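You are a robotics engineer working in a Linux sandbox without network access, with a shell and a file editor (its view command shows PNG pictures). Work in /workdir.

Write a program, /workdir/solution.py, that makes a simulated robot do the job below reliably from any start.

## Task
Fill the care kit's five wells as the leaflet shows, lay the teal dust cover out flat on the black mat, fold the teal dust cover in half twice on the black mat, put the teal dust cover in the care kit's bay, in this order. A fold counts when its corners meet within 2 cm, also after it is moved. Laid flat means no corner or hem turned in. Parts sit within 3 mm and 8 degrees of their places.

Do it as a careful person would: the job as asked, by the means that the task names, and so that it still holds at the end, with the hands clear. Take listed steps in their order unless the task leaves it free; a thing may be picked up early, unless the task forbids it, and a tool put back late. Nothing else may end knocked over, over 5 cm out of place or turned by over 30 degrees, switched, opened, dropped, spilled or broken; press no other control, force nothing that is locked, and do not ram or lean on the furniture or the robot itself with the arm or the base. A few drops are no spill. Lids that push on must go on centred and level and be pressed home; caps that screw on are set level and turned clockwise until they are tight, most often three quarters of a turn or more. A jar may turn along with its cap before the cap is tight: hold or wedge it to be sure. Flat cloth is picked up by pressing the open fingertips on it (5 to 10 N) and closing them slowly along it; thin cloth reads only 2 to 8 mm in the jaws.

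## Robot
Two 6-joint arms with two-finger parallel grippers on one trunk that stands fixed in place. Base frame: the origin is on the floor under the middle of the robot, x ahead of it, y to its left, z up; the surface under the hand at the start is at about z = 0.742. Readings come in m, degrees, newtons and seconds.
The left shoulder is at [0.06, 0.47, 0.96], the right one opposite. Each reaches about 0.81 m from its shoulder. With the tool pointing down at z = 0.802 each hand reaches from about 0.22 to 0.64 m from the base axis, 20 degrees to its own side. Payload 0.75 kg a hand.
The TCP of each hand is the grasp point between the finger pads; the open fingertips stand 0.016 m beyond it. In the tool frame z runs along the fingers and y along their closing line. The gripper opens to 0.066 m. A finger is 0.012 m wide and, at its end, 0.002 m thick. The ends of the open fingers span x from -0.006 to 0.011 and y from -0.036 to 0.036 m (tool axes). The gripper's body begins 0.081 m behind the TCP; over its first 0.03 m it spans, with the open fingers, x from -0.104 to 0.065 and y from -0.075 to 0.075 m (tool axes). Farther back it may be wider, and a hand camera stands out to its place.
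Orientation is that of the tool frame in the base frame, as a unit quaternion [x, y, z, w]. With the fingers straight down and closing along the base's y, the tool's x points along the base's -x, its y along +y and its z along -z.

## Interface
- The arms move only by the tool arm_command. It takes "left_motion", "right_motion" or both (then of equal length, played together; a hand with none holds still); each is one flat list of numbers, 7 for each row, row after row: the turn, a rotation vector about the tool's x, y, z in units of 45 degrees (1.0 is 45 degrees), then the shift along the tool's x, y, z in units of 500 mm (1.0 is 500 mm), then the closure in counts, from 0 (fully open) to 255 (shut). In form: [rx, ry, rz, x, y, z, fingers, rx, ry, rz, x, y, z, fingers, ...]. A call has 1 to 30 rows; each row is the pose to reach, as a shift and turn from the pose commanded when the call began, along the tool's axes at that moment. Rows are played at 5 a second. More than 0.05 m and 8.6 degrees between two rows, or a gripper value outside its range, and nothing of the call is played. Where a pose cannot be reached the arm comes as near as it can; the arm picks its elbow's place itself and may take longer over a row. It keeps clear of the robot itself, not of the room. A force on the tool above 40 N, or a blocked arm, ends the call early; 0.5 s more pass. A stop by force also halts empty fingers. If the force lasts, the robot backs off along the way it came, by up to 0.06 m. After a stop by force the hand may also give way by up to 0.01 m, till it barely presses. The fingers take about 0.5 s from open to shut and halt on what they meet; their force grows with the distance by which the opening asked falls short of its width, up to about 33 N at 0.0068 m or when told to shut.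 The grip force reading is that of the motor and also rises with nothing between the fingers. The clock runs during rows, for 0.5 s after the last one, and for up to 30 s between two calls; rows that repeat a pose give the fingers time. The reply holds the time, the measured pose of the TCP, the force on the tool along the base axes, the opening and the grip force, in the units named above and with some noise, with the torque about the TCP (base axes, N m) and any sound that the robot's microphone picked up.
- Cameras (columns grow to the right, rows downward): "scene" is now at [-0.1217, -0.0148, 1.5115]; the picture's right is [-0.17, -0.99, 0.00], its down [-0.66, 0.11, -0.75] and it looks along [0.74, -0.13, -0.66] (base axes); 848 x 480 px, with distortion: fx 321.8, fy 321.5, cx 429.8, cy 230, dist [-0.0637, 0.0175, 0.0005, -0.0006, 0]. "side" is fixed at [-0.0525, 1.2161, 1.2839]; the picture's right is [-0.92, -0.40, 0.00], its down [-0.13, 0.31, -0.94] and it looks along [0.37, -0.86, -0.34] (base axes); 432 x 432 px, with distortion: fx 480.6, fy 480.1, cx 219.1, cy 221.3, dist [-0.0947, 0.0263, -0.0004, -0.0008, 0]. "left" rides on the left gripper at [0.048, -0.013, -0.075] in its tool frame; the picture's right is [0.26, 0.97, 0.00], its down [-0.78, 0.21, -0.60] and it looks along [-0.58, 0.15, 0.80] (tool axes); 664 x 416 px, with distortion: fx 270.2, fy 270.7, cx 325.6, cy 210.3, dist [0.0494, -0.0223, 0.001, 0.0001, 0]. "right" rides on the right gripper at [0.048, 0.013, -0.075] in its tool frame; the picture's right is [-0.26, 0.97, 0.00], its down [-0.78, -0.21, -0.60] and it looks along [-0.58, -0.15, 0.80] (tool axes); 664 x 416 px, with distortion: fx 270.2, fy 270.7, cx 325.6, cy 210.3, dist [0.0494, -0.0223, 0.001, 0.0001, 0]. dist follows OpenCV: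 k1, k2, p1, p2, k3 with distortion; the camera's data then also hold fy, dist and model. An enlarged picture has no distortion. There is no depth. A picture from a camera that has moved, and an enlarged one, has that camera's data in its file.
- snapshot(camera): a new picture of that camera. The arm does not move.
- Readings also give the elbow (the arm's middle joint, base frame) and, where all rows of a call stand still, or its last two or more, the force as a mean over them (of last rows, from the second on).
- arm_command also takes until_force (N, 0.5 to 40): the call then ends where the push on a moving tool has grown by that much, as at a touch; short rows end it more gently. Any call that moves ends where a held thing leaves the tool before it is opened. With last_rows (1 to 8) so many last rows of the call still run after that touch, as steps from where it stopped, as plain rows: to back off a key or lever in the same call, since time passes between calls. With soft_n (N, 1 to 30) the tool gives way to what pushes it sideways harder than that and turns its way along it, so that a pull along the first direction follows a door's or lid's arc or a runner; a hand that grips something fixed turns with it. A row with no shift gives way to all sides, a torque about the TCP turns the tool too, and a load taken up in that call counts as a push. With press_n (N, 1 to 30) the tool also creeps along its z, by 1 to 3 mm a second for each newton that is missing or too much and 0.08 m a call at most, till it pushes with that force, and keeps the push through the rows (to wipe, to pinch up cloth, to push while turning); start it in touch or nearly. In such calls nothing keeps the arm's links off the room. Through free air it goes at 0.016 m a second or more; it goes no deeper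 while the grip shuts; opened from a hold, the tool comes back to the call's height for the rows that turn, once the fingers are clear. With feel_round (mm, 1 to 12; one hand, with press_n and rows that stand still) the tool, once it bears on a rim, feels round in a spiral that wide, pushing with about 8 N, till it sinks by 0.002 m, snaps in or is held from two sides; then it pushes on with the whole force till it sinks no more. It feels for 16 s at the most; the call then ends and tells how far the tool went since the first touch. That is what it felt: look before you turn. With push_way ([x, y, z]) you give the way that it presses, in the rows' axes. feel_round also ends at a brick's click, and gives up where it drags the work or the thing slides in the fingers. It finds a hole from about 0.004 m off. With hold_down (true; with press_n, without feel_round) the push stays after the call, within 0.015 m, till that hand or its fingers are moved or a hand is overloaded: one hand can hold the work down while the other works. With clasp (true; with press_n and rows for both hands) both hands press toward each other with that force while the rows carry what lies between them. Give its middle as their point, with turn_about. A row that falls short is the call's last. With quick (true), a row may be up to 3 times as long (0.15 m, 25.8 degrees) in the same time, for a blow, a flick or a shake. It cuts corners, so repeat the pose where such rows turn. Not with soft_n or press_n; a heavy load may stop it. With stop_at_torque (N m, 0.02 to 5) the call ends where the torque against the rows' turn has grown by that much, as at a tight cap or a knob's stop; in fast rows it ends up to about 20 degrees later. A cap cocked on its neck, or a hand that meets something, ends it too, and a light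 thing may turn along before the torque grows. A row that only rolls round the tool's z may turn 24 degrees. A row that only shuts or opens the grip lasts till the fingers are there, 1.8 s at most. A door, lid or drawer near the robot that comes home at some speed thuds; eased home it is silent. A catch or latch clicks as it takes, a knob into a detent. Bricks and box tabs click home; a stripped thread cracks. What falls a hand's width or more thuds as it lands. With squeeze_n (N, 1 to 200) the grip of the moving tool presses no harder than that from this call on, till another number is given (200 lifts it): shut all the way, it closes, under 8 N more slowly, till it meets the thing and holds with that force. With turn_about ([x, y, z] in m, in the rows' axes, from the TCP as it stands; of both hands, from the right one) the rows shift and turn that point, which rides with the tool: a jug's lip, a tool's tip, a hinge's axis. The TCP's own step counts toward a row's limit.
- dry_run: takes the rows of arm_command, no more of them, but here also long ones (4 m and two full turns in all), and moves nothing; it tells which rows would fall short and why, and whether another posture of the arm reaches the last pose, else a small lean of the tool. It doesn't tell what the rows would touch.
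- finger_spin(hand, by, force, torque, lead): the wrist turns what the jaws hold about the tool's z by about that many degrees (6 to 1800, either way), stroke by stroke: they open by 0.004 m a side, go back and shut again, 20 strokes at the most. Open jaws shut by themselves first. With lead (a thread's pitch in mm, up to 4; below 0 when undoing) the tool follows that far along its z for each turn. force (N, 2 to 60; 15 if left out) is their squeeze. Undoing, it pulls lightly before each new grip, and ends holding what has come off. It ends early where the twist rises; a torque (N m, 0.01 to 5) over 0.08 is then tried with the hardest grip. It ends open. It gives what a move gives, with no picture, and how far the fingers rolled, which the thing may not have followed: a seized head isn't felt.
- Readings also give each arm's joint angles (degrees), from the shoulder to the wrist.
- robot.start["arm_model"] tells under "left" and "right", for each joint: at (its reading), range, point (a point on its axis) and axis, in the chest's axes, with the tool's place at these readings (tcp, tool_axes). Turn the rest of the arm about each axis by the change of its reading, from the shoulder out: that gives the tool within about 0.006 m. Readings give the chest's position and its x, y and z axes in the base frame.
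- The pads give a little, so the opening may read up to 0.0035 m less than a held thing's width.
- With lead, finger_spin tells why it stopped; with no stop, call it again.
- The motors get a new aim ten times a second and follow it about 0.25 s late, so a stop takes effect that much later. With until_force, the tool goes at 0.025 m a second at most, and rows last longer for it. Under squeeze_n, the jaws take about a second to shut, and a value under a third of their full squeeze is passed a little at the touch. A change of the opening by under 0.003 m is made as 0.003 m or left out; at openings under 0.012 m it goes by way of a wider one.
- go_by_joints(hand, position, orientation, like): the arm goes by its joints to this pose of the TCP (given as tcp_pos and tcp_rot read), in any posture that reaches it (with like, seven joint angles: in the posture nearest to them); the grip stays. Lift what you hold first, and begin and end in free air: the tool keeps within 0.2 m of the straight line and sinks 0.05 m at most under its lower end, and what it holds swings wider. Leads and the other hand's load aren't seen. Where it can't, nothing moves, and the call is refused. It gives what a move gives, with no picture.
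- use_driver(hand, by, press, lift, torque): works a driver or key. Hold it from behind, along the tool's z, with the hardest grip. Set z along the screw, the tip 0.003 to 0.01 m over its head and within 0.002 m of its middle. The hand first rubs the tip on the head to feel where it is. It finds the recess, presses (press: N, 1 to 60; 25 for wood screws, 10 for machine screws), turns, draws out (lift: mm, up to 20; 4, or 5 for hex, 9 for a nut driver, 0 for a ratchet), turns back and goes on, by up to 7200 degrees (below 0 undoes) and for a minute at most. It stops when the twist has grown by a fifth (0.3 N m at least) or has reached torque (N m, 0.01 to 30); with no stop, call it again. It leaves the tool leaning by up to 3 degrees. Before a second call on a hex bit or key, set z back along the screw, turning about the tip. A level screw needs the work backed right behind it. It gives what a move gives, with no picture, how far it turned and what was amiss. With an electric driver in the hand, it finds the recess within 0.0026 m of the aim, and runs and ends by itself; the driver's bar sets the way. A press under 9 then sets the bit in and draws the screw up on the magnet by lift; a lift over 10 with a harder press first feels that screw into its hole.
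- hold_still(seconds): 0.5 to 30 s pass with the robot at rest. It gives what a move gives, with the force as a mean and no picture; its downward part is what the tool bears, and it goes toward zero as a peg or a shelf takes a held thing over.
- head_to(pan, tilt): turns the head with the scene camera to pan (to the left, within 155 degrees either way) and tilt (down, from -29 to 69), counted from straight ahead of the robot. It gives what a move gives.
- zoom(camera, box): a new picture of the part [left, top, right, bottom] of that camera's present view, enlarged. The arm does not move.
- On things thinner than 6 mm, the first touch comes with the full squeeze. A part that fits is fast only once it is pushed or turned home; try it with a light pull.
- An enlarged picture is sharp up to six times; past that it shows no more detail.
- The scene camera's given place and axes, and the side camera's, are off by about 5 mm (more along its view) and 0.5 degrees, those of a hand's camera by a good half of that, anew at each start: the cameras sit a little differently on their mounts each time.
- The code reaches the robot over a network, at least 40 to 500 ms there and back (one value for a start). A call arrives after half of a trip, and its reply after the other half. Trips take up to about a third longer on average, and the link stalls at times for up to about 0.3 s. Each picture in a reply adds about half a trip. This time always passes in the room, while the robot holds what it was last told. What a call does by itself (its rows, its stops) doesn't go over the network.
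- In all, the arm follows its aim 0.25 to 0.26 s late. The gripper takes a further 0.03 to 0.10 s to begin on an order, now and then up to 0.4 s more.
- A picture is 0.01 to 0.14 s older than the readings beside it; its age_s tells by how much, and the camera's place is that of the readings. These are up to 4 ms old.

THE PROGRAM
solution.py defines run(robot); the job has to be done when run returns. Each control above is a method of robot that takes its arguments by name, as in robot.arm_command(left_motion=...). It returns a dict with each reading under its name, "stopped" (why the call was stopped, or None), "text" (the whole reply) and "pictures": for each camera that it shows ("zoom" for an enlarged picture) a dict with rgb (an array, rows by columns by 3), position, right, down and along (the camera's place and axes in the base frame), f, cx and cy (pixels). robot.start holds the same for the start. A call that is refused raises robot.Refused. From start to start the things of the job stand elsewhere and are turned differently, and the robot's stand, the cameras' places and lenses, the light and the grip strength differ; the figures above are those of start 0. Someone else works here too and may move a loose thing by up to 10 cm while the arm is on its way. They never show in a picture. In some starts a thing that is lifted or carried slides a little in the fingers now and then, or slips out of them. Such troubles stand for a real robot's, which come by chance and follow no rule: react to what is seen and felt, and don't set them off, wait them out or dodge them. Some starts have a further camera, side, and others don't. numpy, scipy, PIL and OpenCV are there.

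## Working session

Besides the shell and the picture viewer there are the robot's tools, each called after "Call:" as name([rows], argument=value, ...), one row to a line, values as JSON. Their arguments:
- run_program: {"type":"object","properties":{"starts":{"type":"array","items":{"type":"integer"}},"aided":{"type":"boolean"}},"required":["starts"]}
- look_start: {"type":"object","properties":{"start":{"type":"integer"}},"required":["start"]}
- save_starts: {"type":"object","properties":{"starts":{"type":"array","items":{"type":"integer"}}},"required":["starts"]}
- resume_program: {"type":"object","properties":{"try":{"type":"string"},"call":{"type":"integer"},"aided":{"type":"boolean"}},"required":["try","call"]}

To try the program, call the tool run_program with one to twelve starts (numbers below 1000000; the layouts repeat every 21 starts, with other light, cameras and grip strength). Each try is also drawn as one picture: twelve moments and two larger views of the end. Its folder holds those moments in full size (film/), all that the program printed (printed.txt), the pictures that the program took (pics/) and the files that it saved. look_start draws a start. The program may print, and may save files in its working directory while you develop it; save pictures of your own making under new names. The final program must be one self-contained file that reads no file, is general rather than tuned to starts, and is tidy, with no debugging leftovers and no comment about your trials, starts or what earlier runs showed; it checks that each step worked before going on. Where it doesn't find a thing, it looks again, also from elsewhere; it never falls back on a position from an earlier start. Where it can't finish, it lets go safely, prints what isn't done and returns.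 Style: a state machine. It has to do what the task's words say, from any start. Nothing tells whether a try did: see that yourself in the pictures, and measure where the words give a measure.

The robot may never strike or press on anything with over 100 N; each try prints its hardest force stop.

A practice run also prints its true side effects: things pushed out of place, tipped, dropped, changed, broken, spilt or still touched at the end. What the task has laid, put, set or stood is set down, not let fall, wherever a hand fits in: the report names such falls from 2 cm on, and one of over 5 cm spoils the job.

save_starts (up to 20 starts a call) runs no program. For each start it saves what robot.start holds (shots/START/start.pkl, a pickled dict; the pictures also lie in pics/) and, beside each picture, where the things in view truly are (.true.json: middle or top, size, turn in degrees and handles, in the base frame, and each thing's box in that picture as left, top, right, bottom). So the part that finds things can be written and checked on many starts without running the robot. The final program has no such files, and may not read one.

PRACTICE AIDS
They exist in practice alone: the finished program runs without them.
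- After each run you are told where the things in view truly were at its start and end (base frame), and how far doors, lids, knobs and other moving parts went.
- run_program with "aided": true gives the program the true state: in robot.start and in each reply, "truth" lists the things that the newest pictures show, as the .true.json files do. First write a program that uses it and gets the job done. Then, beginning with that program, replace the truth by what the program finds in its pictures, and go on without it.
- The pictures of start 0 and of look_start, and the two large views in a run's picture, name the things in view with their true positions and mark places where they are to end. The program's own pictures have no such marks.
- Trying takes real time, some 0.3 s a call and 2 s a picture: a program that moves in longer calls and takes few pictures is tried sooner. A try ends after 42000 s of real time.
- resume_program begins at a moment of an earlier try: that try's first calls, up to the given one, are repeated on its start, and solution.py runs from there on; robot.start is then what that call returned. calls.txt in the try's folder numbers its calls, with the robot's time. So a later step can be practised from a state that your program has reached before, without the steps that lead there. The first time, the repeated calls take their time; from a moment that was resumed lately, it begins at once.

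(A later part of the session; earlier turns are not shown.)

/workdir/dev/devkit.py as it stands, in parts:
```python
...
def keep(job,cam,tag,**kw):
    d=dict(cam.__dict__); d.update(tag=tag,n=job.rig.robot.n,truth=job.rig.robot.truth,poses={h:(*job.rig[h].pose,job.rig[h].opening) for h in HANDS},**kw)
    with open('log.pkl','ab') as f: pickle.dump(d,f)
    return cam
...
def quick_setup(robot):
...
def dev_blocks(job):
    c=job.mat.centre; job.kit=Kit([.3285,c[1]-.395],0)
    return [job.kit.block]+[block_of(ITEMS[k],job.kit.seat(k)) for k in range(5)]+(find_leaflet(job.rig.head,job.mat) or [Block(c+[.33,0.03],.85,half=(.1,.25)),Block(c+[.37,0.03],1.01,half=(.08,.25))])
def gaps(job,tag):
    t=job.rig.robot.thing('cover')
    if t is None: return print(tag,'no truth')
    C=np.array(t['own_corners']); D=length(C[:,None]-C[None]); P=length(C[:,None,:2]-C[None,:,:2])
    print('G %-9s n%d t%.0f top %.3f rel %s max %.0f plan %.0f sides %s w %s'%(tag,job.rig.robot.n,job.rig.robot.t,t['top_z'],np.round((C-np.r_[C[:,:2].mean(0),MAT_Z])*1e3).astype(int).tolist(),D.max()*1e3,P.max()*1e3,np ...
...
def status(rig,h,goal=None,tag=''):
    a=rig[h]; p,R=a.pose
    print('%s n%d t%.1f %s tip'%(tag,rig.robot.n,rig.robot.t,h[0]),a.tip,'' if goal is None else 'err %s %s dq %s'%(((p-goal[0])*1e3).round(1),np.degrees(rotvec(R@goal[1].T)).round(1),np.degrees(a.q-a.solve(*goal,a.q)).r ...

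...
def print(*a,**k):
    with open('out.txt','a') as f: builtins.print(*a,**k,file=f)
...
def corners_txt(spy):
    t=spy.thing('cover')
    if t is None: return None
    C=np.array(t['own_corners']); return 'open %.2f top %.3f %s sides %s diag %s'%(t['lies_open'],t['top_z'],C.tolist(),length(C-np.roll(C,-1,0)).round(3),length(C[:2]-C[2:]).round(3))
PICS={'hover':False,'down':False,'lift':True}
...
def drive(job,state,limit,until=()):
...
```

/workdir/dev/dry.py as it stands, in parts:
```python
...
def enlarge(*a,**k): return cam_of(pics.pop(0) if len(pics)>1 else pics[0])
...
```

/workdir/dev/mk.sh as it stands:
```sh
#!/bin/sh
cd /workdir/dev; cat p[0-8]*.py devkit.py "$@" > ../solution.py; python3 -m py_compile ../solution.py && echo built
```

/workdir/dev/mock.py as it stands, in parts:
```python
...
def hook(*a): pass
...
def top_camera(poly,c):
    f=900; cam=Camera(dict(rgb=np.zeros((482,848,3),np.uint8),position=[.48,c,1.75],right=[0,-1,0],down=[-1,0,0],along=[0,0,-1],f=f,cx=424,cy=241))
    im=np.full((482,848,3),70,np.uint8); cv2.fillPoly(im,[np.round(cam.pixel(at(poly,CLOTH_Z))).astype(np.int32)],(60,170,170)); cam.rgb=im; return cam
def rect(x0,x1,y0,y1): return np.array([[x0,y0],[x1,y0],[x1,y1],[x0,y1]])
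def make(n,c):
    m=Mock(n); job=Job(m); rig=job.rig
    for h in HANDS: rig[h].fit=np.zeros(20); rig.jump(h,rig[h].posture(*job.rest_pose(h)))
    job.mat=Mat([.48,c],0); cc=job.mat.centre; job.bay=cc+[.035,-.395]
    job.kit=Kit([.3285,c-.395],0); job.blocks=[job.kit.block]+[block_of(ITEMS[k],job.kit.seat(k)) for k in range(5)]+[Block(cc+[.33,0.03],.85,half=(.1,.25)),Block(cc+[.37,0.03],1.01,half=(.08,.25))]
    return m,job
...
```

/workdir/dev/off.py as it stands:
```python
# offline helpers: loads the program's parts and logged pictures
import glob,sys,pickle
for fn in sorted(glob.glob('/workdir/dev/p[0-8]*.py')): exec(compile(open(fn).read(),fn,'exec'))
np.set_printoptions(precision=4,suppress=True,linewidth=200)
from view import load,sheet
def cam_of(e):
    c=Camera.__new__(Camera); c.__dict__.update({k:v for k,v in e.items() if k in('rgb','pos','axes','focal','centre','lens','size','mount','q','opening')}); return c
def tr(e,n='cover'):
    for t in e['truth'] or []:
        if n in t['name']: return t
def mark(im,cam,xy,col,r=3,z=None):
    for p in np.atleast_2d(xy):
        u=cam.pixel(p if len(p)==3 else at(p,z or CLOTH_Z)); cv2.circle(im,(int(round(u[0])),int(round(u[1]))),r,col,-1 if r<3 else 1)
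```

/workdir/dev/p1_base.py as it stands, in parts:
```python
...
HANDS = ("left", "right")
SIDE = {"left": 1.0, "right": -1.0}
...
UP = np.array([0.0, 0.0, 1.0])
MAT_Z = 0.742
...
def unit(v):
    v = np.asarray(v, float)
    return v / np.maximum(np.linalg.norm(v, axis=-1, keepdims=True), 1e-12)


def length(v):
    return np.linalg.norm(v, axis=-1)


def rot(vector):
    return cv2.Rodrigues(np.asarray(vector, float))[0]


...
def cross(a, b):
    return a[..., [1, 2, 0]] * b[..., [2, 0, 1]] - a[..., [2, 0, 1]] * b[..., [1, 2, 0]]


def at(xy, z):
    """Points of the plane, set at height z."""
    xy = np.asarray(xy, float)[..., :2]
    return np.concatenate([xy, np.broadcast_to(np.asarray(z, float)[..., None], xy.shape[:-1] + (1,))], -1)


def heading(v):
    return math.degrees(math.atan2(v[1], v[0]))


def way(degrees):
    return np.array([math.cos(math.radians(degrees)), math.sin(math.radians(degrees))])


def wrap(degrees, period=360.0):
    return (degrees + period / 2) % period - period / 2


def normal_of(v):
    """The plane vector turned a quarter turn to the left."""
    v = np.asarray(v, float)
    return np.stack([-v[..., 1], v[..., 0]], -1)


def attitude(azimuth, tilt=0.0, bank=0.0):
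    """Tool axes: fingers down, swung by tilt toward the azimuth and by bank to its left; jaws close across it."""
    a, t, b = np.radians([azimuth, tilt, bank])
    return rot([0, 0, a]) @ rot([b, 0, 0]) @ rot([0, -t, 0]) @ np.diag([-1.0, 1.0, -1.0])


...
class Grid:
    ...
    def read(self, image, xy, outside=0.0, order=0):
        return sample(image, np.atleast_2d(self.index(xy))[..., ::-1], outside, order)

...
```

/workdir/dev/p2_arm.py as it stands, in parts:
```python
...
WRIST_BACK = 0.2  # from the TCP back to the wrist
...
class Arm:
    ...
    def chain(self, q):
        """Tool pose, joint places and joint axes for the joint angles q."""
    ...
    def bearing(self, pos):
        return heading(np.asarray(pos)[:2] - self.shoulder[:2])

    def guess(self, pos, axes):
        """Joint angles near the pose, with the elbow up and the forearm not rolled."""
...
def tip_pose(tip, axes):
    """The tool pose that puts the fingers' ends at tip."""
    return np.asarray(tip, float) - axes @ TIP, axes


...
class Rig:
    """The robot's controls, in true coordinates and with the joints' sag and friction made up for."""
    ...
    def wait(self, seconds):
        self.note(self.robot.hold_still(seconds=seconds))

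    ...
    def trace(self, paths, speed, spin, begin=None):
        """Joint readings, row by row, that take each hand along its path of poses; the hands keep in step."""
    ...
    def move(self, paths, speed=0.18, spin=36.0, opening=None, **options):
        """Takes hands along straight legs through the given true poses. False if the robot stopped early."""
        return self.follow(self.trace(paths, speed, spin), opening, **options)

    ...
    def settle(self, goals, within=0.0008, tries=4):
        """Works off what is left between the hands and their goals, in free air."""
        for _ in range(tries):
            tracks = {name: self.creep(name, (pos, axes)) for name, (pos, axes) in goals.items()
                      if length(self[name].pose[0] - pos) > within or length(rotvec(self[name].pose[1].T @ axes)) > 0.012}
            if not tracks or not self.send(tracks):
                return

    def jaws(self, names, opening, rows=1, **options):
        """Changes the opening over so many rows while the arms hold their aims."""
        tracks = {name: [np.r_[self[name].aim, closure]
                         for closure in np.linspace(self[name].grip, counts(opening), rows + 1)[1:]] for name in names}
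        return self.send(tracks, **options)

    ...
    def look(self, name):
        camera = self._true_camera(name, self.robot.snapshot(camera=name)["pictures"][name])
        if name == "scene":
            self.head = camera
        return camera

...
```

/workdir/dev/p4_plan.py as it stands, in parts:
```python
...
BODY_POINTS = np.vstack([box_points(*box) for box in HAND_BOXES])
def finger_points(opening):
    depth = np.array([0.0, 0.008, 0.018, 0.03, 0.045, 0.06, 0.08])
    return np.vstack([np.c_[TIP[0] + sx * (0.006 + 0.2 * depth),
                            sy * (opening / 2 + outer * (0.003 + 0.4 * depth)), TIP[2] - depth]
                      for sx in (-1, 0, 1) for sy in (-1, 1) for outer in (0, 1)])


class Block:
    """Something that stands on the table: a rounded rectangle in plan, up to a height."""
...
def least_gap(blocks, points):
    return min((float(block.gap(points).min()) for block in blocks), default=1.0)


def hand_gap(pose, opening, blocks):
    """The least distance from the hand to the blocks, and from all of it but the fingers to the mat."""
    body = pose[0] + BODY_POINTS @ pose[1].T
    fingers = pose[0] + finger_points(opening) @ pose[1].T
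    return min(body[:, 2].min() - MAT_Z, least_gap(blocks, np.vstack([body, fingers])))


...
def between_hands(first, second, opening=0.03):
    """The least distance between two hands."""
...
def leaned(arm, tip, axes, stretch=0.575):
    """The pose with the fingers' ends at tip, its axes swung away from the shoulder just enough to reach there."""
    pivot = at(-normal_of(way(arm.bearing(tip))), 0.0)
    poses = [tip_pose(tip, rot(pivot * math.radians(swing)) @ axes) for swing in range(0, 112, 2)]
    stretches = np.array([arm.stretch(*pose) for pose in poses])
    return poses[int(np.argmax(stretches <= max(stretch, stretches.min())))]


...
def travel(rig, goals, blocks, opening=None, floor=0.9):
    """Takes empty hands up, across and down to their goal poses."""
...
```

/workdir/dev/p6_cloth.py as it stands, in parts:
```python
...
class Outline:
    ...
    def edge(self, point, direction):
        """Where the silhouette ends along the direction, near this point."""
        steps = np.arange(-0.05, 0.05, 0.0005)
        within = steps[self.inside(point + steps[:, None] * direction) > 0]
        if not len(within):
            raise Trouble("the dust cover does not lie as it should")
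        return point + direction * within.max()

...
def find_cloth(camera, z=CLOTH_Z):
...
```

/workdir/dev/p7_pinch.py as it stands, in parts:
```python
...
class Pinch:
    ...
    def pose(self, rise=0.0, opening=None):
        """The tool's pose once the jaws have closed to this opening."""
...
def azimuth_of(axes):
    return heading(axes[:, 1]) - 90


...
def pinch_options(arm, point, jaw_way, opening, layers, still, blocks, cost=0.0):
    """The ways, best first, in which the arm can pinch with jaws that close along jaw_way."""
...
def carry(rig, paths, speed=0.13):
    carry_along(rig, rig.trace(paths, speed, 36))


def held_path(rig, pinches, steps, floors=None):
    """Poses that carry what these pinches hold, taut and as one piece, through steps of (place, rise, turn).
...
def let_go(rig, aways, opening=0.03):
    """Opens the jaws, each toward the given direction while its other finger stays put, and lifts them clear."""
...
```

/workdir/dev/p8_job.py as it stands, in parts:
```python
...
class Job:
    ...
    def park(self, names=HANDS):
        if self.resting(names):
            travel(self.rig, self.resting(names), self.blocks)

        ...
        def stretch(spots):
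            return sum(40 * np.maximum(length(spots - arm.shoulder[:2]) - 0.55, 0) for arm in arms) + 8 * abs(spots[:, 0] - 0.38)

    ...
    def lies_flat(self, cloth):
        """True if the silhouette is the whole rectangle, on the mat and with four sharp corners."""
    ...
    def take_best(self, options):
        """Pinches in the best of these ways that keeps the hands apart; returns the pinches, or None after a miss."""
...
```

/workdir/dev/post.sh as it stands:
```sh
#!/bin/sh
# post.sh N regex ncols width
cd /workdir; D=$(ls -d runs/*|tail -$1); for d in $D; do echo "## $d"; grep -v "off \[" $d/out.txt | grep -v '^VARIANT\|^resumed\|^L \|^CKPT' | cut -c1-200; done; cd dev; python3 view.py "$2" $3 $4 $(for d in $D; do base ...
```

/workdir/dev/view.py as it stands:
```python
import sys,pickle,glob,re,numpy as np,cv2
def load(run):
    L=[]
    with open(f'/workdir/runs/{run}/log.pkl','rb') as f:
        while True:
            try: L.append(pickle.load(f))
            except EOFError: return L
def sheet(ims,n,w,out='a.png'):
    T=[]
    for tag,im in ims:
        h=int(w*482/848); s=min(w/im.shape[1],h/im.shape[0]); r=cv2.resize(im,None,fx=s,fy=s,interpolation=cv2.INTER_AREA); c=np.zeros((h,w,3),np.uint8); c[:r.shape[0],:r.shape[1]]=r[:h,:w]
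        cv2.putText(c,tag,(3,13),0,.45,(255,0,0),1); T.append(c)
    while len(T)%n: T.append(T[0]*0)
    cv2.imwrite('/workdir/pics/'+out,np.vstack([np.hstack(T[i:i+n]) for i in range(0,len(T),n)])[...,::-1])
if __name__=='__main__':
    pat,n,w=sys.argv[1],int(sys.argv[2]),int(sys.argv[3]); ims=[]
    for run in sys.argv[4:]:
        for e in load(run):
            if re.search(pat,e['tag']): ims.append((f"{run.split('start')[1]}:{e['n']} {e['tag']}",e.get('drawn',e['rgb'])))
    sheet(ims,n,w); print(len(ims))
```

```bash
cd /workdir/dev; cat > exp34.py <<'E'
ANG=30; OVER=.042
def drape2(self,goal,turn):
    rig=self.rig; start=(rig['left'].tip+rig['right'].tip)[:2]/2
    back=way(heading(self.pinches['left'].point-self.pinches['right'].point)+turn+90)
    carry(rig,held_path(rig,self.pinches,[(start,.1,0)]),.1); hook('half',self)
    carry(rig,held_path(rig,self.pinches,[(start,.18,0),(start/2+goal/2+.09*back,.18,turn/2),(goal+.2*back,.175,turn)]),.11)
    rig.wait(.6); hook('hanging',self)
    steps=((.2,.16),(.19,.143),(.16,.127),(.115,.105),(.065,.072),(.024,.034),(.007,.013),(0,.007))
    carry(rig,held_path(rig,self.pinches,[(goal+a*back,z,turn) for a,z in steps]),.08); gaps(self,'laid')
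def fold_once(self):
    cloth,(x,y)=self.cloth,self.mat.centre
    box,corners,options=cloth.box(),cloth.corners(),{}
    across,along=unit(box[1]-box[0]),unit(box[0]-box[3])
    for name,ends in zip(HANDS,(corners[:2],corners[:1:-1])):
        out=SIDE[name]*along
        hems=[cloth.edge(end-.06*out,sign*across) for end,sign in zip(ends,(-1,1))]
        middle=cloth.edge(np.mean(hems,0)+.06*out+.002*across,out)
        options[name]=pinch_options(self.rig[name],middle-.014*out,heading(across),.052,(1,1),0,self.blocks)
    options['right']=[p for p in options['right'] if wrap(p.azimuth)>0]
    self.pinches=self.take_best(options)
    if self.pinches is None: return 'inspect'
    hook('ridge',self,self.pinches)
    ey=way(ANG); ex=normal_of(ey); half=length(self.pinches['left'].point-self.pinches['right'].point)/2
    corner=np.array([x-.23-OVER,np.clip(y+.02,-.06,.03)])
    drape2(self,corner-.143*ex+(.016+half)*ey,ANG-heading(self.pinches['left'].point-self.pinches['right'].point))
    return 'take_corner'
Job.fold_once=fold_once
def frame(self):
    rig=self.rig; a,b=rig['right'].tip[:2],rig['left'].tip[:2]; ey=unit(b-a); return (a+b)/2,normal_of(ey),ey,length(b-a)/2
def flat(tip,az,bank,opening,tilt=0):
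    R=attitude(az,tilt,bank); up=R[:,1]*np.sign(R[2,1]); return tip_pose(np.asarray(tip)+up*opening/2,R)
def strip_pic(self,tag):
    keep(self,self.rig.enlarge(at([[.2,-.25],[.2,.3],[.7,-.2],[.7,.3]],MAT_Z)+[0,(self.mat.centre[1]+.08)/2,0]),tag)
def take_corner(self):
    rig=self.rig; O,ex,ey,r=self.F=frame(self); arm=rig['left']
    let_go(rig,{'left':-ex},.04)
    C=O-(r+.016)*ey+.143*ex; G=C+.016*ey-.02*ex; print('C',C,'G',G,corners_txt(rig.robot))
    travel(rig,{'left':flat(at(G+[0,.075],MAT_Z+.05),0,-45,.056)},self.blocks,.056)
    keep(self,rig.look('left'),'eye'); strip_pic(self,'strip')
    rig.move({'left':[flat(at(G+[0,.075],MAT_Z-.016),0,-45,.056)]},.1); rig.settle({'left':flat(at(G+[0,.075],MAT_Z-.016),0,-45,.056)},.0015,1)
    keep(self,rig.look('left'),'before')
    rig.move({'left':[flat(at(G,MAT_Z-.016),0,-45,.056)]},.06); status(rig,'left',flat(at(G,MAT_Z-.016),0,-45,.056),'under')
    keep(self,rig.look('left'),'under')
    rig.move({'left':[flat(at(G,MAT_Z-.002),0,-45,.056)]},.04)
    rig.move({'left':[flat(at(G,MAT_Z),0,-45,0)]},.03,opening=0.); rig.jaws(['left'],0.)
    status(rig,'left',flat(at(G,MAT_Z),0,-45,0),'shut'); keep(self,rig.look('left'),'shut'); gaps(self,'gripped')
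    self.G=G
    return 'fold_twice'
Job.take_corner=take_corner
def fold_twice(self):
    rig=self.rig; O,ex,ey,r=self.F; az0=azimuth_of(rig['right'].pose[1]); g=((self.G-O)@ex,-(self.G-O)@ey); h=heading(ey)
    def R(u,z,s,side=0):   # u: along from the first middle
        return leaned(rig['right'],at(O+u*ey+side*ex,MAT_Z+z),attitude(az0+155*s,35*math.sin(math.pi*s)),.585)
    def L(u,z,s,side=0):
        lean=way(-90+2*(h)*s); z_axis=at(lean,-1)/math.sqrt(2)
        A=attitude(heading(lean),45)@rot([0,0,-math.radians(90-180*s)])
        return leaned(rig['left'],at(O+(u+(g[1]-r)*(2*s-1))*ey+(g[0]+side)*ex,MAT_Z+z),A,.585)
    def go(steps,v=.085): carry(rig,{'right':[R(*s) for s in steps],'left':[L(*s) for s in steps]},v)
    print('check',np.round(L(-r,0,0)[1]-rig['left'].pose[1],2).ravel())
    go([(-r+.004,.03,.04,0),(-r+.006,.1,.2,0),(-r+.006,.18,.35,0),(-r+.006,.26,.45,0)])
    rig.wait(.5); hook('jib',self,O,ex,ey); strip_pic(self,'raised')
    C=own(rig.robot); far=C[np.argsort((C[:,:2]-O)@ey)[2:],:2].mean(0); u=(far-O)@ey-.016; side=(far-O)@ex-.143; m=u-r
    print('far',u,side)
    go([(m-.03,.215,.5,side/2)]+[(m+r*math.sin(math.radians(a))*k,r*math.cos(math.radians(a))*k+.008,.5+a/180,side) for a,k in((15,.96),(35,.95),(55,.95),(72,.97),(83,.99),(89,1))])
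    hook('jib',self,O,ex,ey); strip_pic(self,'landed'); keep(self,rig.look('left'),'landedl')
    tip,A=rig['left'].tip,rig['left'].pose[1]; up=A[:,1]*np.sign(A[2,1]); out=-at(unit(A[:2,2]),0)
    rig.move({'left':[tip_pose(tip+up*.008,A)]},.02,opening=.016)
    rig.move({'left':[tip_pose(tip+up*.008+.035*out,A),tip_pose(tip+up*.008+.05*out+.05*UP,A)]},.05)
    let_go(rig,{'right':-ex},.045); self.park(); strip_pic(self,'packet'); gaps(self,'packet')
    return None
Job.fold_twice=fold_twice
def run(robot):
    global JOB
    spy,job,rig=quick_setup(robot); JOB=job; PICS.clear()
    if robot.start['t']==0:
        job.blocks=dev_blocks(job); drive(job,'inspect',spy.t+330,('smooth',))
        if not job.lies_flat(job.cloth): return
        state='smooth'
    else: rig.look('scene'); state=job.kw['state']
    drive(job,state,spy.t+200,('recover','inspect'))
E
cat > mock34.py <<'E'
from mock import *
import os,re
src=open(sys.argv[1]).read()
class Fake:
    def __getattr__(s,k): return lambda *a,**k:None
G=off.__dict__
for k in('keep','gaps','status','strip_pic','corners_txt'): G[k]=lambda *a,**k:None
exec(src,G); G['strip_pic']=lambda *a:None; Rig.look=lambda *a:None
DECK=Block((0,0),.895,half=(.157,.8))
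for c in eval(sys.argv[2]) if len(sys.argv)>2 else (.12,.07,-.08,-.18):
    m,job=make(0,c); print('=====',c); y=c-.015*np.sign(c)+.005
    job.cloth=find_cloth(top_camera(rect(.315,.615,y-.22,y+.22),c)); state='fold_once'
    def own(r): O,ex,ey,r=job.F; return at([O-ey*r+ex*.14]*2+[O+ey*(r-.11)+ex*.143]*2,MAT_Z)
    G['own']=own
    while state:
        try:
            k0=len(m.trace); s0=state; state=getattr(job,state)()
            T=m.trace[k0:] or [m.q]; P=[{h:m.A[h].chain(r[h])[:2] for h in HANDS} for r in T]
            g=min(hand_gap(p[h],.03,job.blocks[1:]) for p in P for h in HANDS); b=min(between_hands(*p.values(),0.) for p in P)
            d=min((least_gap([DECK],p[h][0]+np.vstack([BODY_POINTS,finger_points(.02)])@p[h][1].T),h,i) for i,p in enumerate(P) for h in HANDS)
            print('  ',s0,'t%.0f gap %.0f between %.0f deck %.3f %s %d'%(m.t,g*1e3,b*1e3,*d),*['%s q5 %.2f q6 %.2f q4 %.2f lean %.0f'%(h,min(r[h][4] for r in T),max(abs(r[h][5]) for r in T),max(abs(r[h][3]) for r in T),np.degrees(np.arccos(-max(p[h][1][2,2] for p in P)))) for h in HANDS])
        except Exception: traceback.print_exc(limit=-4); break
E
python3 mock34.py exp34.py
```

```text
===== 0.12
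   fold_once t29 gap 28 between 100 deck 0.018 right 85 left q5 0.63 q6 2.28 q4 0.01 lean 32 right q5 0.84 q6 0.83 q4 0.02 lean 6
C [0.2068 0.0294] G [0.2307 0.0201] None
   take_corner t51 gap 16 between 0 deck 0.012 left 57 left q5 0.41 q6 2.08 q4 2.25 lean 45 right q5 0.84 q6 0.50 q4 0.00 lean 0
check [-0. -0. -0.  0.  0.  0.  0.  0. -0.]
far 0.08302104805099216 0.0
===== 0.07
   fold_once t29 gap 28 between 100 deck 0.018 right 86 left q5 0.63 q6 2.28 q4 0.01 lean 32 right q5 0.84 q6 0.90 q4 0.02 lean 6
C [0.2068 0.0294] G [0.2307 0.0201] None
   take_corner t51 gap 16 between 0 deck 0.012 left 57 left q5 0.41 q6 2.08 q4 2.25 lean 45 right q5 0.84 q6 0.50 q4 0.00 lean 0
check [-0. -0. -0.  0.  0.  0.  0.  0. -0.]
far 0.08302104501773909 2.7755575615628914e-17
===== -0.08
===== -0.18Traceback (most recent call last):
  File "<string>", line 64, in fold_twice
  File "<string>", line 58, in go
  File "/workdir/dev/p7_pinch.py", line 172, in carry
    carry_along(rig, rig.trace(paths, speed, 36))
                     ~~~~~~~~~^^^^^^^^^^^^^^^^^^
  File "/workdir/dev/p2_arm.py", line 249, in trace
    raise Trouble(f"the {name} hand cannot reach {np.round(pose[0], 3)}")
off.Trouble: the left hand cannot reach [0.438 0.15  0.869]
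Traceback (most recent call last):
  File "<string>", line 64, in fold_twice
  File "<string>", line 58, in go
  File "/workdir/dev/p7_pinch.py", line 172, in carry
    carry_along(rig, rig.trace(paths, speed, 36))
                     ~~~~~~~~~^^^^^^^^^^^^^^^^^^
  File "/workdir/dev/p2_arm.py", line 249, in trace
    raise Trouble(f"the {name} hand cannot reach {np.round(pose[0], 3)}")
off.Trouble: the left hand cannot reach [0.438 0.15  0.869]
Traceback (most recent call last):
  File "<string>", line 25, in fold_once
  File "<string>", line 9, in drape2
  File "/workdir/dev/p7_pinch.py", line 172, in carry
    carry_along(rig, rig.trace(paths, speed, 36))
                     ~~~~~~~~~^^^^^^^^^^^^^^^^^^
  File "/workdir/dev/p2_arm.py", line 249, in trace
    raise Trouble(f"the {name} hand cannot reach {np.round(pose[0], 3)}")
off.Trouble: the left hand cannot reach [0.641 0.039 0.756]
Traceback (most recent call last):
  File "<string>", line 25, in fold_once
  File "<string>", line 9, in drape2
  File "/workdir/dev/p7_pinch.py", line 172, in carry
    carry_along(rig, rig.trace(paths, speed, 36))
                     ~~~~~~~~~^^^^^^^^^^^^^^^^^^
  File "/workdir/dev/p2_arm.py", line 249, in trace
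    raise Trouble(f"the {name} hand cannot reach {np.round(pose[0], 3)}")
off.Trouble: the left hand cannot reach [0.64  0.046 0.764]
```

```bash
cd /workdir/dev; cat > e2.py <<'E'
from mock import *
m,job=make(0,.12); a=job.rig['left']; print(np.degrees(a.limits).round())
def wrist(a,tip,hd,dip):
    A=attitude(hd,90-dip); p,_=tip_pose(np.array(tip),A); w=p-WRIST_BACK*A[:,2]-a.shoulder
    q=a.guess(p,A); pts=a.chain(q)[2]; f=unit(pts[4]-pts[2]); f=a.chain(q)[3][3]; f*=np.sign(f@(pts[4]-pts[2]))
    lat=at(normal_of(unit(w[:2])),0); up=cross(f,lat)
    return 'stretch %.2f bearing %.0f foredip %.0f lateral %.0f pitchup %.0f'%(a.stretch(p,A),heading(w),-np.degrees(np.arcsin(f[2])),np.degrees(np.arcsin(A[:,2]@lat)),np.degrees(np.arcsin(A[:,2]@up)))
for t in (([.23,.02,.742],-90,45),([.23,-.06,.742],-90,45),([.23,-.06,.742],-100,45),([.23,.02,.84],-80,45),([.23,.02,1.0],-60,45),([.33,.08,.95],-60,45),([.44,.14,.85],-40,45),([.46,.15,.75],-30,45),([.46,.07,.75],-30,45),([.5,.07,.75],-70,45),([.5,.07,.75],-90,45)): print(t,wrist(a,*t))
E
python3 e2.py
```

```text
[[-175.  175.]
 [-104.   70.]
 [   2.  178.]
 [-175.  175.]
 [-105.  126.]
 [-175.  175.]]
([0.23, 0.02, 0.742], -90, 45) stretch 0.37 bearing -60 foredip 65 lateral -20 pitchup 15
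([0.23, -0.06, 0.742], -90, 45) stretch 0.44 bearing -66 foredip 55 lateral -17 pitchup 7
([0.23, -0.06, 0.742], -100, 45) stretch 0.45 bearing -63 foredip 53 lateral -25 pitchup 1
([0.23, 0.02, 0.84], -80, 45) stretch 0.34 bearing -65 foredip 50 lateral -11 pitchup 4
([0.23, 0.02, 1.0], -60, 45) stretch 0.39 bearing -74 foredip 20 lateral 10 pitchup -25
([0.33, 0.08, 0.95], -60, 45) stretch 0.36 bearing -53 foredip 30 lateral -5 pitchup -15
([0.44, 0.14, 0.85], -40, 45) stretch 0.36 bearing -41 foredip 47 lateral 1 pitchup 2
([0.46, 0.15, 0.75], -30, 45) stretch 0.38 bearing -42 foredip 61 lateral 9 pitchup 15
([0.46, 0.07, 0.75], -30, 45) stretch 0.44 bearing -50 foredip 53 lateral 14 pitchup 6
([0.5, 0.07, 0.75], -70, 45) stretch 0.48 bearing -34 foredip 46 lateral -25 pitchup -5
([0.5, 0.07, 0.75], -90, 45) stretch 0.52 bearing -30 foredip 39 lateral -38 pitchup -19
```

```bash
cd /workdir/dev
cat > exp34.py <<'E'
ANG=12; OVER=.04; HD=-95; FINAL=0
def sgn(self): return 1 if self.mat.centre[1]>0 else -1
def roles(self): return ('left','right') if sgn(self)>0 else ('right','left')   # corner hand, crease hand
def drape2(self,goal,back,turn):
    rig=self.rig; start=(rig['left'].tip+rig['right'].tip)[:2]/2
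    carry(rig,held_path(rig,self.pinches,[(start,.1,0)]),.1); hook('half',self)
    carry(rig,held_path(rig,self.pinches,[(start,.18,0),(start/2+goal/2+.09*back,.18,turn/2),(goal+.2*back,.175,turn)]),.11)
    rig.wait(.6); hook('hanging',self)
    steps=((.2,.16),(.19,.143),(.16,.127),(.115,.105),(.065,.072),(.024,.034),(.007,.013),(0,.007))
    carry(rig,held_path(rig,self.pinches,[(goal+a*back,z,turn) for a,z in steps]),.08); gaps(self,'laid')
def fold_once(self):
    cloth,(x,y),s=self.cloth,self.mat.centre,sgn(self)
    box,corners,options=cloth.box(),cloth.corners(),{}
    across,along=unit(box[1]-box[0]),unit(box[0]-box[3])
    for name,ends in zip(HANDS,(corners[:2],corners[:1:-1])):
        out=SIDE[name]*along
        hems=[cloth.edge(end-.06*out,sign*across) for end,sign in zip(ends,(-1,1))]
        middle=cloth.edge(np.mean(hems,0)+.06*out+.002*across,out)
        options[name]=[p for p in pinch_options(self.rig[name],middle-.014*out,heading(across),.052,(1,1),0,self.blocks) if wrap(p.azimuth)*s>0]
    self.pinches=self.take_best(options)
    if self.pinches is None: return 'inspect'
    hook('ridge',self,self.pinches)
    far,near=roles(self); line=self.pinches[far].point-self.pinches[near].point
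    ey=way(ANG*s); ex=s*normal_of(ey)
    corner=np.array([x-.23-OVER,.15*s])
    drape2(self,corner-.143*ex+(.016+length(line)/2)*ey,ex,ANG*s-heading(line))
    return 'take_corner'
Job.fold_once=fold_once
def corner_axes(s,hd,roll,dip=45): return attitude(hd*s,90-dip)@rot([0,0,-s*math.radians(90-roll)])
def flat(tip,A,opening): return tip_pose(np.asarray(tip)+A[:,1]*np.sign(A[2,1])*opening/2,A)
def strip_pic(self,tag):
    keep(self,self.rig.enlarge(at([[.21,-.1],[.21,.3],[.7,-.1],[.7,.3]],MAT_Z)*[1,sgn(self),1]),tag)
def take_corner(self):
    rig,s=self.rig,sgn(self); h,k=roles(self); arm=rig[h]
    M=rig[k].tip[:2]; ey=unit(arm.tip[:2]-M); ex=s*normal_of(ey)
    let_go(rig,{h:-ex},.04)
    C=M-.016*ey+.143*ex; G=C+.018*ey-.02*ex; print('C',C,'G',G,corners_txt(rig.robot))
    A=corner_axes(s,HD,0); out=np.array([0,.075*s]); W=.056
    travel(rig,{h:flat(at(G+out,MAT_Z+.05),A,W)},self.blocks,W)
    keep(self,rig.look(h),'eye'); strip_pic(self,'strip')
    rig.move({h:[flat(at(G+out,MAT_Z-.014),A,W)]},.1); rig.settle({h:flat(at(G+out,MAT_Z-.014),A,W)},.0015,1)
    keep(self,rig.look(h),'before')
    rig.move({h:[flat(at(G,MAT_Z-.014),A,W)]},.06); status(rig,h,flat(at(G,MAT_Z-.014),A,W),'under')
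    keep(self,rig.look(h),'under')
    rig.move({h:[flat(at(G,MAT_Z-.002),A,W)]},.04)
    rig.move({h:[flat(at(G,MAT_Z),A,0)]},.03,opening=0.); rig.jaws([h],0.)
    status(rig,h,flat(at(G,MAT_Z),A,0),'shut'); keep(self,rig.look(h),'shut'); gaps(self,'gripped')
    self.F=M,ex,ey,G
    return 'fold_twice'
Job.take_corner=take_corner
def fold_twice(self):
    rig,s=self.rig,sgn(self); h,k=roles(self); M,ex,ey,G=self.F; az0=azimuth_of(rig[k].pose[1]); g=np.array([(G-M)@ey,(G-M)@ex]); x,y=self.mat.centre
    def pose(m,z,hang,u):
        turn=u-heading(ey); e=way(u); n=s*normal_of(e)
        return {k:leaned(rig[k],at(m,MAT_Z+z),attitude(az0+turn+s*80*hang,25*hang),.585),
                h:leaned(rig[h],at(m+g[0]*(1-hang)*e+(g[1]-.004*hang)*n,MAT_Z+z),corner_axes(s,HD+s*turn,90*hang,45+15*hang),.585)}
    def go(steps,v=.11):
        P=[pose(np.array(m),*r) for m,*r in steps]; carry(rig,{n:[p[n] for p in P] for n in HANDS},v)
    u0=heading(ey); y0=M[1]; y1=.0*s
    go([(M,.03,.1,u0),(M+[.005,0],.1,.45,u0),(M+[.005,0],.2,.85,u0),(M+[0,0],.32,1,u0),(M+[-.02,0],.42,1,u0),((x-.27,y1),.47,1,0)],.13)
    rig.wait(.8); go([((x-.275,y1),.36,1,0)]); gaps(self,'hung')
    keep(self,rig.enlarge(np.array([[.2,y1-.1*s,1.12],[.2,y1+.25*s,1.12],[.25,y1,.72]])),'hung')
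    go([((x-.17,y1),.31,1,0),((x-.05,y1),.245,1,0),((x+.075,y1),.195,1,0)]); rig.wait(.5); gaps(self,'drawn'); strip_pic(self,'drawn')
    C=own(rig.robot); tail=C[np.argsort(C[:,2])[:2],:2].mean(0); print('tail',C)
    goal=tail+[.016,-.143*s]; r=.204; O=goal+[r,0]
    go([((O[0]-.02,(y1+goal[1])/2),.19,1,0)]+[(O-[r*math.sin(math.radians(a))*q,0],r*math.cos(math.radians(a))*q+.008,hang,0) for a,q,hang in((20,.93,.95),(38,.93,.75),(56,.94,.5),(72,.97,.25),(83,.99,.08),(89,1,0))],.085)
    gaps(self,'landed'); print('goal',goal,'tips',rig[k].tip,rig[h].tip); strip_pic(self,'landed'); keep(self,rig.look(h),'landedh')
    tip,A=rig[h].tip,rig[h].pose[1]; out=-at(unit(A[:2,2]),0)
    rig.move({h:[flat(tip,A,.016)]},.02,opening=.016)
    rig.move({h:[flat(tip+.035*out,A,.016),flat(tip+.05*out+.05*UP,A,.016)]},.05)
    let_go(rig,{k:np.array([0,-s])},.045); self.park(); strip_pic(self,'packet'); gaps(self,'packet')
    return None
Job.fold_twice=fold_twice
def run(robot):
    global JOB
    spy,job,rig=quick_setup(robot); JOB=job; PICS.clear()
    if robot.start['t']==0:
        job.blocks=dev_blocks(job); drive(job,'inspect',spy.t+330,('smooth',))
        if not job.lies_flat(job.cloth): return
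        state='smooth'
    else: rig.look('scene'); state=job.kw['state']
    drive(job,state,spy.t+200,('recover','inspect'))
E
python3 - <<'E'
s=open('mock34.py').read()
s=s.replace("def own(r): O,ex,ey,r=job.F; return at([O-ey*r+ex*.14]*2+[O+ey*(r-.11)+ex*.143]*2,MAT_Z)","def own(r): return np.array([[.31,.145*np.sign(c),.74]]*2+[[0,0,1]]*2)")
s=s.replace("exec(src,G);","Rig.enlarge=lambda *a:None; exec(src,G);")
s=s.replace("q5 %.2f q6","dq4 %.2f q5 %.2f q6").replace("(h,min(r[h][4] for r in T)","(h,abs(np.diff([r[h][3] for r in T])).max(),min(abs(r[h][4]) for r in T)")
open('mock34.py','w').write(s)
E
python3 mock34.py exp34.py 2>&1 | grep -v "^tail\|^ \[\|^C \|^goal"
```

```text
===== 0.12
   fold_once t30 gap 15 between 100 deck 0.012 right 89 left dq4 0.01 q5 0.46 q6 1.92 q4 0.01 lean 40 right dq4 0.05 q5 0.83 q6 1.13 q4 0.12 lean 38
   take_corner t46 gap 15 between 13 deck 0.011 left 35 left dq4 0.17 q5 0.46 q6 1.42 q4 2.08 lean 45 right dq4 0.00 q5 1.05 q6 0.97 q4 0.00 lean 0
   fold_twice t77 gap 27 between 0 deck 0.000 left 1 left dq4 0.18 q5 0.50 q6 1.53 q4 1.97 lean 45 right dq4 0.06 q5 0.93 q6 1.05 q4 0.38 lean 39
===== 0.07
   fold_once t30 gap 15 between 100 deck 0.012 right 90 left dq4 0.01 q5 0.46 q6 2.03 q4 0.01 lean 40 right dq4 0.05 q5 0.83 q6 1.13 q4 0.12 lean 38
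   take_corner t46 gap 15 between 13 deck 0.011 left 35 left dq4 0.17 q5 0.46 q6 1.42 q4 2.08 lean 45 right dq4 0.00 q5 1.05 q6 0.97 q4 0.00 lean 0
   fold_twice t77 gap 27 between 0 deck 0.000 left 1 left dq4 0.18 q5 0.50 q6 1.53 q4 1.97 lean 45 right dq4 0.06 q5 0.93 q6 1.05 q4 0.38 lean 39
===== -0.08
   fold_once t30 gap 15 between 100 deck 0.012 left 90 left dq4 0.05 q5 0.83 q6 1.13 q4 0.12 lean 38 right dq4 0.01 q5 0.46 q6 2.02 q4 0.01 lean 40
   take_corner t46 gap 15 between 13 deck 0.011 right 35 left dq4 0.00 q5 1.05 q6 0.97 q4 0.00 lean 0 right dq4 0.17 q5 0.46 q6 1.42 q4 2.08 lean 45
   fold_twice t77 gap 27 between 0 deck 0.000 left 2 left dq4 0.06 q5 0.93 q6 1.05 q4 0.38 lean 39 right dq4 0.18 q5 0.50 q6 1.53 q4 1.97 lean 45
===== -0.18
   fold_once t30 gap 15 between 100 deck 0.000 left 89 left dq4 0.07 q5 0.85 q6 1.35 q4 0.26 lean 39 right dq4 0.01 q5 0.46 q6 1.81 q4 0.01 lean 40
   take_corner t46 gap 15 between 17 deck 0.000 left 0 left dq4 0.00 q5 0.90 q6 1.15 q4 0.19 lean 10 right dq4 0.17 q5 0.46 q6 1.42 q4 2.08 lean 45
   fold_twice t77 gap 27 between 0 deck 0.000 right 1 left dq4 0.06 q5 0.93 q6 1.05 q4 0.38 lean 39 right dq4 0.18 q5 0.50 q6 1.53 q4 1.98 lean 45
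```

```bash
cd /workdir/dev; python3 - <<'E'
s=open('exp34.py').read()
s=s.replace("attitude(az0+turn+s*80*hang,25*hang),.585)","rot(at(e,0)*s*math.radians(38*min(1,1.6*hang)))@attitude(az0+turn+s*80*hang),.585)").replace("90*hang,45+15*hang)","90*hang,45+3*hang)")
s=s.replace("go([(M,.03,.1,u0),(M+[.005,0],.1,.45,u0),(M+[.005,0],.2,.85,u0),(M+[0,0],.32,1,u0),(M+[-.02,0],.42,1,u0)","go([(M+[.01,0],.035,0,u0),(M+[.035,0],.1,.25,u0),(M+[.035,0],.2,.75,u0),(M+[.01,0],.32,1,u0),(M+[-.02,0],.42,1,u0)")
s=s.replace("    carry(rig,held_path(rig,self.pinches,[(start,.18,0)","    for p in self.pinches.values(): p.tilt=0\n    carry(rig,held_path(rig,self.pinches,[(start,.18,0)")
open('exp34.py','w').write(s)
s=open('mock34.py').read()
s=s.replace("b=min(between_hands(*p.values(),0.) for p in P)","B=[between_hands(*p.values(),0.) for p in P]; b=min(B); print('      b at',np.argmin(B),len(B))")
open('mock34.py','w').write(s)
E
python3 mock34.py exp34.py "(.12,-.18)" 2>&1 | grep -v "^tail\|^ \[\|^C \|^goal"
```

```text
===== 0.12
      b at 0 94
   fold_once t30 gap 15 between 100 deck 0.012 right 89 left dq4 0.01 q5 0.46 q6 1.92 q4 0.01 lean 40 right dq4 0.05 q5 0.83 q6 1.13 q4 0.12 lean 38
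      b at 41 50
   take_corner t46 gap 15 between 13 deck 0.011 left 35 left dq4 0.17 q5 0.46 q6 1.42 q4 2.08 lean 45 right dq4 0.00 q5 1.05 q6 0.97 q4 0.00 lean 0
      b at 63 112
   fold_twice t77 gap 27 between 20 deck 0.020 left 0 left dq4 0.13 q5 0.60 q6 1.62 q4 1.95 lean 45 right dq4 0.10 q5 0.76 q6 1.09 q4 0.69 lean 47
===== -0.18
      b at 0 95
   fold_once t30 gap 15 between 100 deck 0.012 left 90 left dq4 0.05 q5 0.83 q6 1.13 q4 0.14 lean 38 right dq4 0.01 q5 0.46 q6 1.81 q4 0.01 lean 40
      b at 41 50
   take_corner t46 gap 15 between 13 deck 0.011 right 35 left dq4 0.00 q5 1.05 q6 0.97 q4 0.00 lean 0 right dq4 0.17 q5 0.46 q6 1.42 q4 2.08 lean 45
      b at 63 112
   fold_twice t77 gap 27 between 20 deck 0.020 right 0 left dq4 0.10 q5 0.76 q6 1.09 q4 0.69 lean 47 right dq4 0.13 q5 0.60 q6 1.62 q4 1.95 lean 45
```

```bash
cd /workdir/dev; python3 - <<'E'
s=open('exp34.py').read()
s=s.replace("    C=M-.016*ey+.143*ex;","    rig.move({k:[tip_pose(rig[k].tip,rot(at(ey,0)*s*math.radians(12))@rig[k].pose[1])]})\n    C=M-.016*ey+.143*ex;")
s=s.replace("math.radians(38*min(1,1.6*hang))","math.radians(12+26*min(1,1.6*hang))")
open('exp34.py','w').write(s)
E
python3 mock34.py exp34.py "(-.08,)" 2>&1 | grep -v "^tail\|^ \[\|^C \|^goal"; ./mk.sh exp34.py; grep STATE ../runs/064_start11/out.txt
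```

```text
===== -0.08
      b at 0 95
   fold_once t30 gap 15 between 100 deck 0.012 left 90 left dq4 0.05 q5 0.83 q6 1.13 q4 0.12 lean 38 right dq4 0.01 q5 0.46 q6 2.02 q4 0.01 lean 40
      b at 43 52
   take_corner t48 gap 15 between 36 deck 0.011 right 37 left dq4 0.10 q5 0.77 q6 0.97 q4 0.18 lean 12 right dq4 0.17 q5 0.46 q6 1.42 q4 2.08 lean 45
      b at 5 111
   fold_twice t78 gap 27 between 31 deck 0.020 right 0 left dq4 0.08 q5 0.71 q6 1.09 q4 0.69 lean 47 right dq4 0.15 q5 0.60 q6 1.62 q4 1.95 lean 45
built
== STATE inspect 7 t 7
== STATE pick_up 8 t 7
== STATE trail 14 t 23
== STATE take_tail 17 t 36
== STATE lay_out 24 t 51
== STATE inspect 36 t 73
== STATE smooth 38 t 78
== STATE fold_once 44 t 95
== STATE fold_twice 60 t 124
== STATE stow 69 t 149
```

Call:
resume_program(try="064_start11", call=38, aided=true)

```text
start 11: the program ran to its end; ended at 159 s after 34 calls; force stops 0; side effects: kit cover is still touched; picture: runs/067_start11/film.png
truly, at the start (base frame, m): small grease tub middle [0.707, 0.328, 0.764], turned -119.0 degrees; oil dropper bottle middle [0.485, 0.231, 0.789], turned -80.0 degrees; spare tap tube middle [0.289, 0.318, 0.784], turned -93.0 degrees; push grease gun middle [0.511, 0.304, 0.789], turned 8.0 degrees; fuse vial middle [0.359, 0.369, 0.768], turned -63.0 degrees; teal dust cover middle [0.508, -0.102, 0.765], its own corners [[0.541, -0.051, 0.743], [0.619, -0.117, 0.745], [0.497, -0.064, 0.794], [0.35, -0.084, 0.743]], 20% lying open; black mat top [0.48, -0.08, 0.742], turned -90.0 degrees; care kit's bay top [0.515, -0.475, 0.744], turned -90.0 degrees
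truly, at the end (base frame, m): small grease tub middle [0.707, 0.328, 0.764], turned -119.0 degrees; oil dropper bottle middle [0.485, 0.231, 0.789], turned -80.0 degrees; spare tap tube middle [0.289, 0.318, 0.784], turned -93.0 degrees; push grease gun middle [0.511, 0.304, 0.789], turned 8.0 degrees; fuse vial middle [0.359, 0.369, 0.768], turned -63.0 degrees; teal dust cover middle [0.224, -0.006, 1.016], its own corners [[0.205, 0.004, 1.08], [0.174, 0.014, 1.09], [0.275, -0.004, 0.799], [0.257, -0.006, 0.805]], 9% lying open; black mat top [0.48, -0.08, 0.742], turned -90.0 degrees; care kit's bay top [0.515, -0.475, 0.744], turned -90.0 degrees
```

```bash
cd /workdir/dev; ./post.sh 1 '.' 4 480
```

```text
## runs/067_start11
== STATE smooth 39 t 78
G smoothed  n45 t98 top 0.758 rel [[166, 202, 1], [-145, 226, 3], [-168, -213, 2], [145, -215, 8]] max 532 plan 532 sides [312 439 313 417] w [0.0, 0.0]
== STATE fold_once 45 t 98
  PINCH left cost 0.47 [0.4907 0.1433] w 0.052 az -92 tilt 0 (1, 1) 0
  PINCH right cost 2.21 [ 0.4761 -0.2603] w 0.052 az -92 tilt 0 (1, 1) 0
G ridge     n51 t121 top 0.794 rel [[139, 210, 1], [-128, 221, 2], [-133, -218, 1], [124, -213, 8]] max 506 plan 506 sides [267 438 257 422] w [2.2, 2.8]
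G half      n53 t123 top 0.858 rel [[92, 209, 1], [-80, 220, 1], [-92, -218, 1], [81, -210, 1]] max 465 plan 465 sides [172 438 173 419] w [2.2, 2.8]
G hanging   n55 t130 top 0.933 rel [[-207, 39, 39], [-215, 24, 44], [217, -39, 38], [205, -25, 38]] max 437 plan 437 sides [ 18 437  18 417] w [2.2, 2.8]
G laid      n56 t134 top 0.764 rel [[-204, 50, -26], [-212, 43, -17], [213, -46, 11], [205, -46, 9]] max 435 plan 434 sides [ 14 435   8 422] w [2.2, 2.9]
== STATE take_corner 56 t 134
C [ 0.213  -0.1501] G [ 0.2348 -0.1344] open 0.50 top 0.763 [[0.225, -0.142, 0.716], [0.218, -0.149, 0.724], [0.64, -0.238, 0.753], [0.633, -0.239, 0.751]] sides [0.013 0.432 0.007 0.421] diag [0.428 
under n66 t149.4 r tip [ 0.2343 -0.1173  0.7633] err [ 1.2 -2.5 15.6] [-0.2 -0.1 -0.1] dq [-0.38 -3.66  0.87 -3.83 -1.53  4.28] F [-4.  -7.3  6.3] w 0.0549 bank 44.76 tilt -0.08
shut n70 t153.3 r tip [ 0.2347 -0.1351  0.7613] err [-0.2 -0.6 19.4] [-0.4 -0.1 -0.1] dq [ 0.16 -4.74  0.95 -4.24 -2.25  5.59] F [1.7 3.7 6.1] w 0.0 bank 44.62 tilt -0.02
G gripped   n71 t153 top 0.766 rel [[-204, 50, -26], [-212, 43, -17], [212, -47, 11], [205, -48, 9]] max 433 plan 432 sides [ 13 433   7 422] w [2.2, 0.0]
== STATE fold_twice 71 t 153
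SLIP the load slipped out of the fingers
== END recover 72 159.0
6
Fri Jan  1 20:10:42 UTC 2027
```

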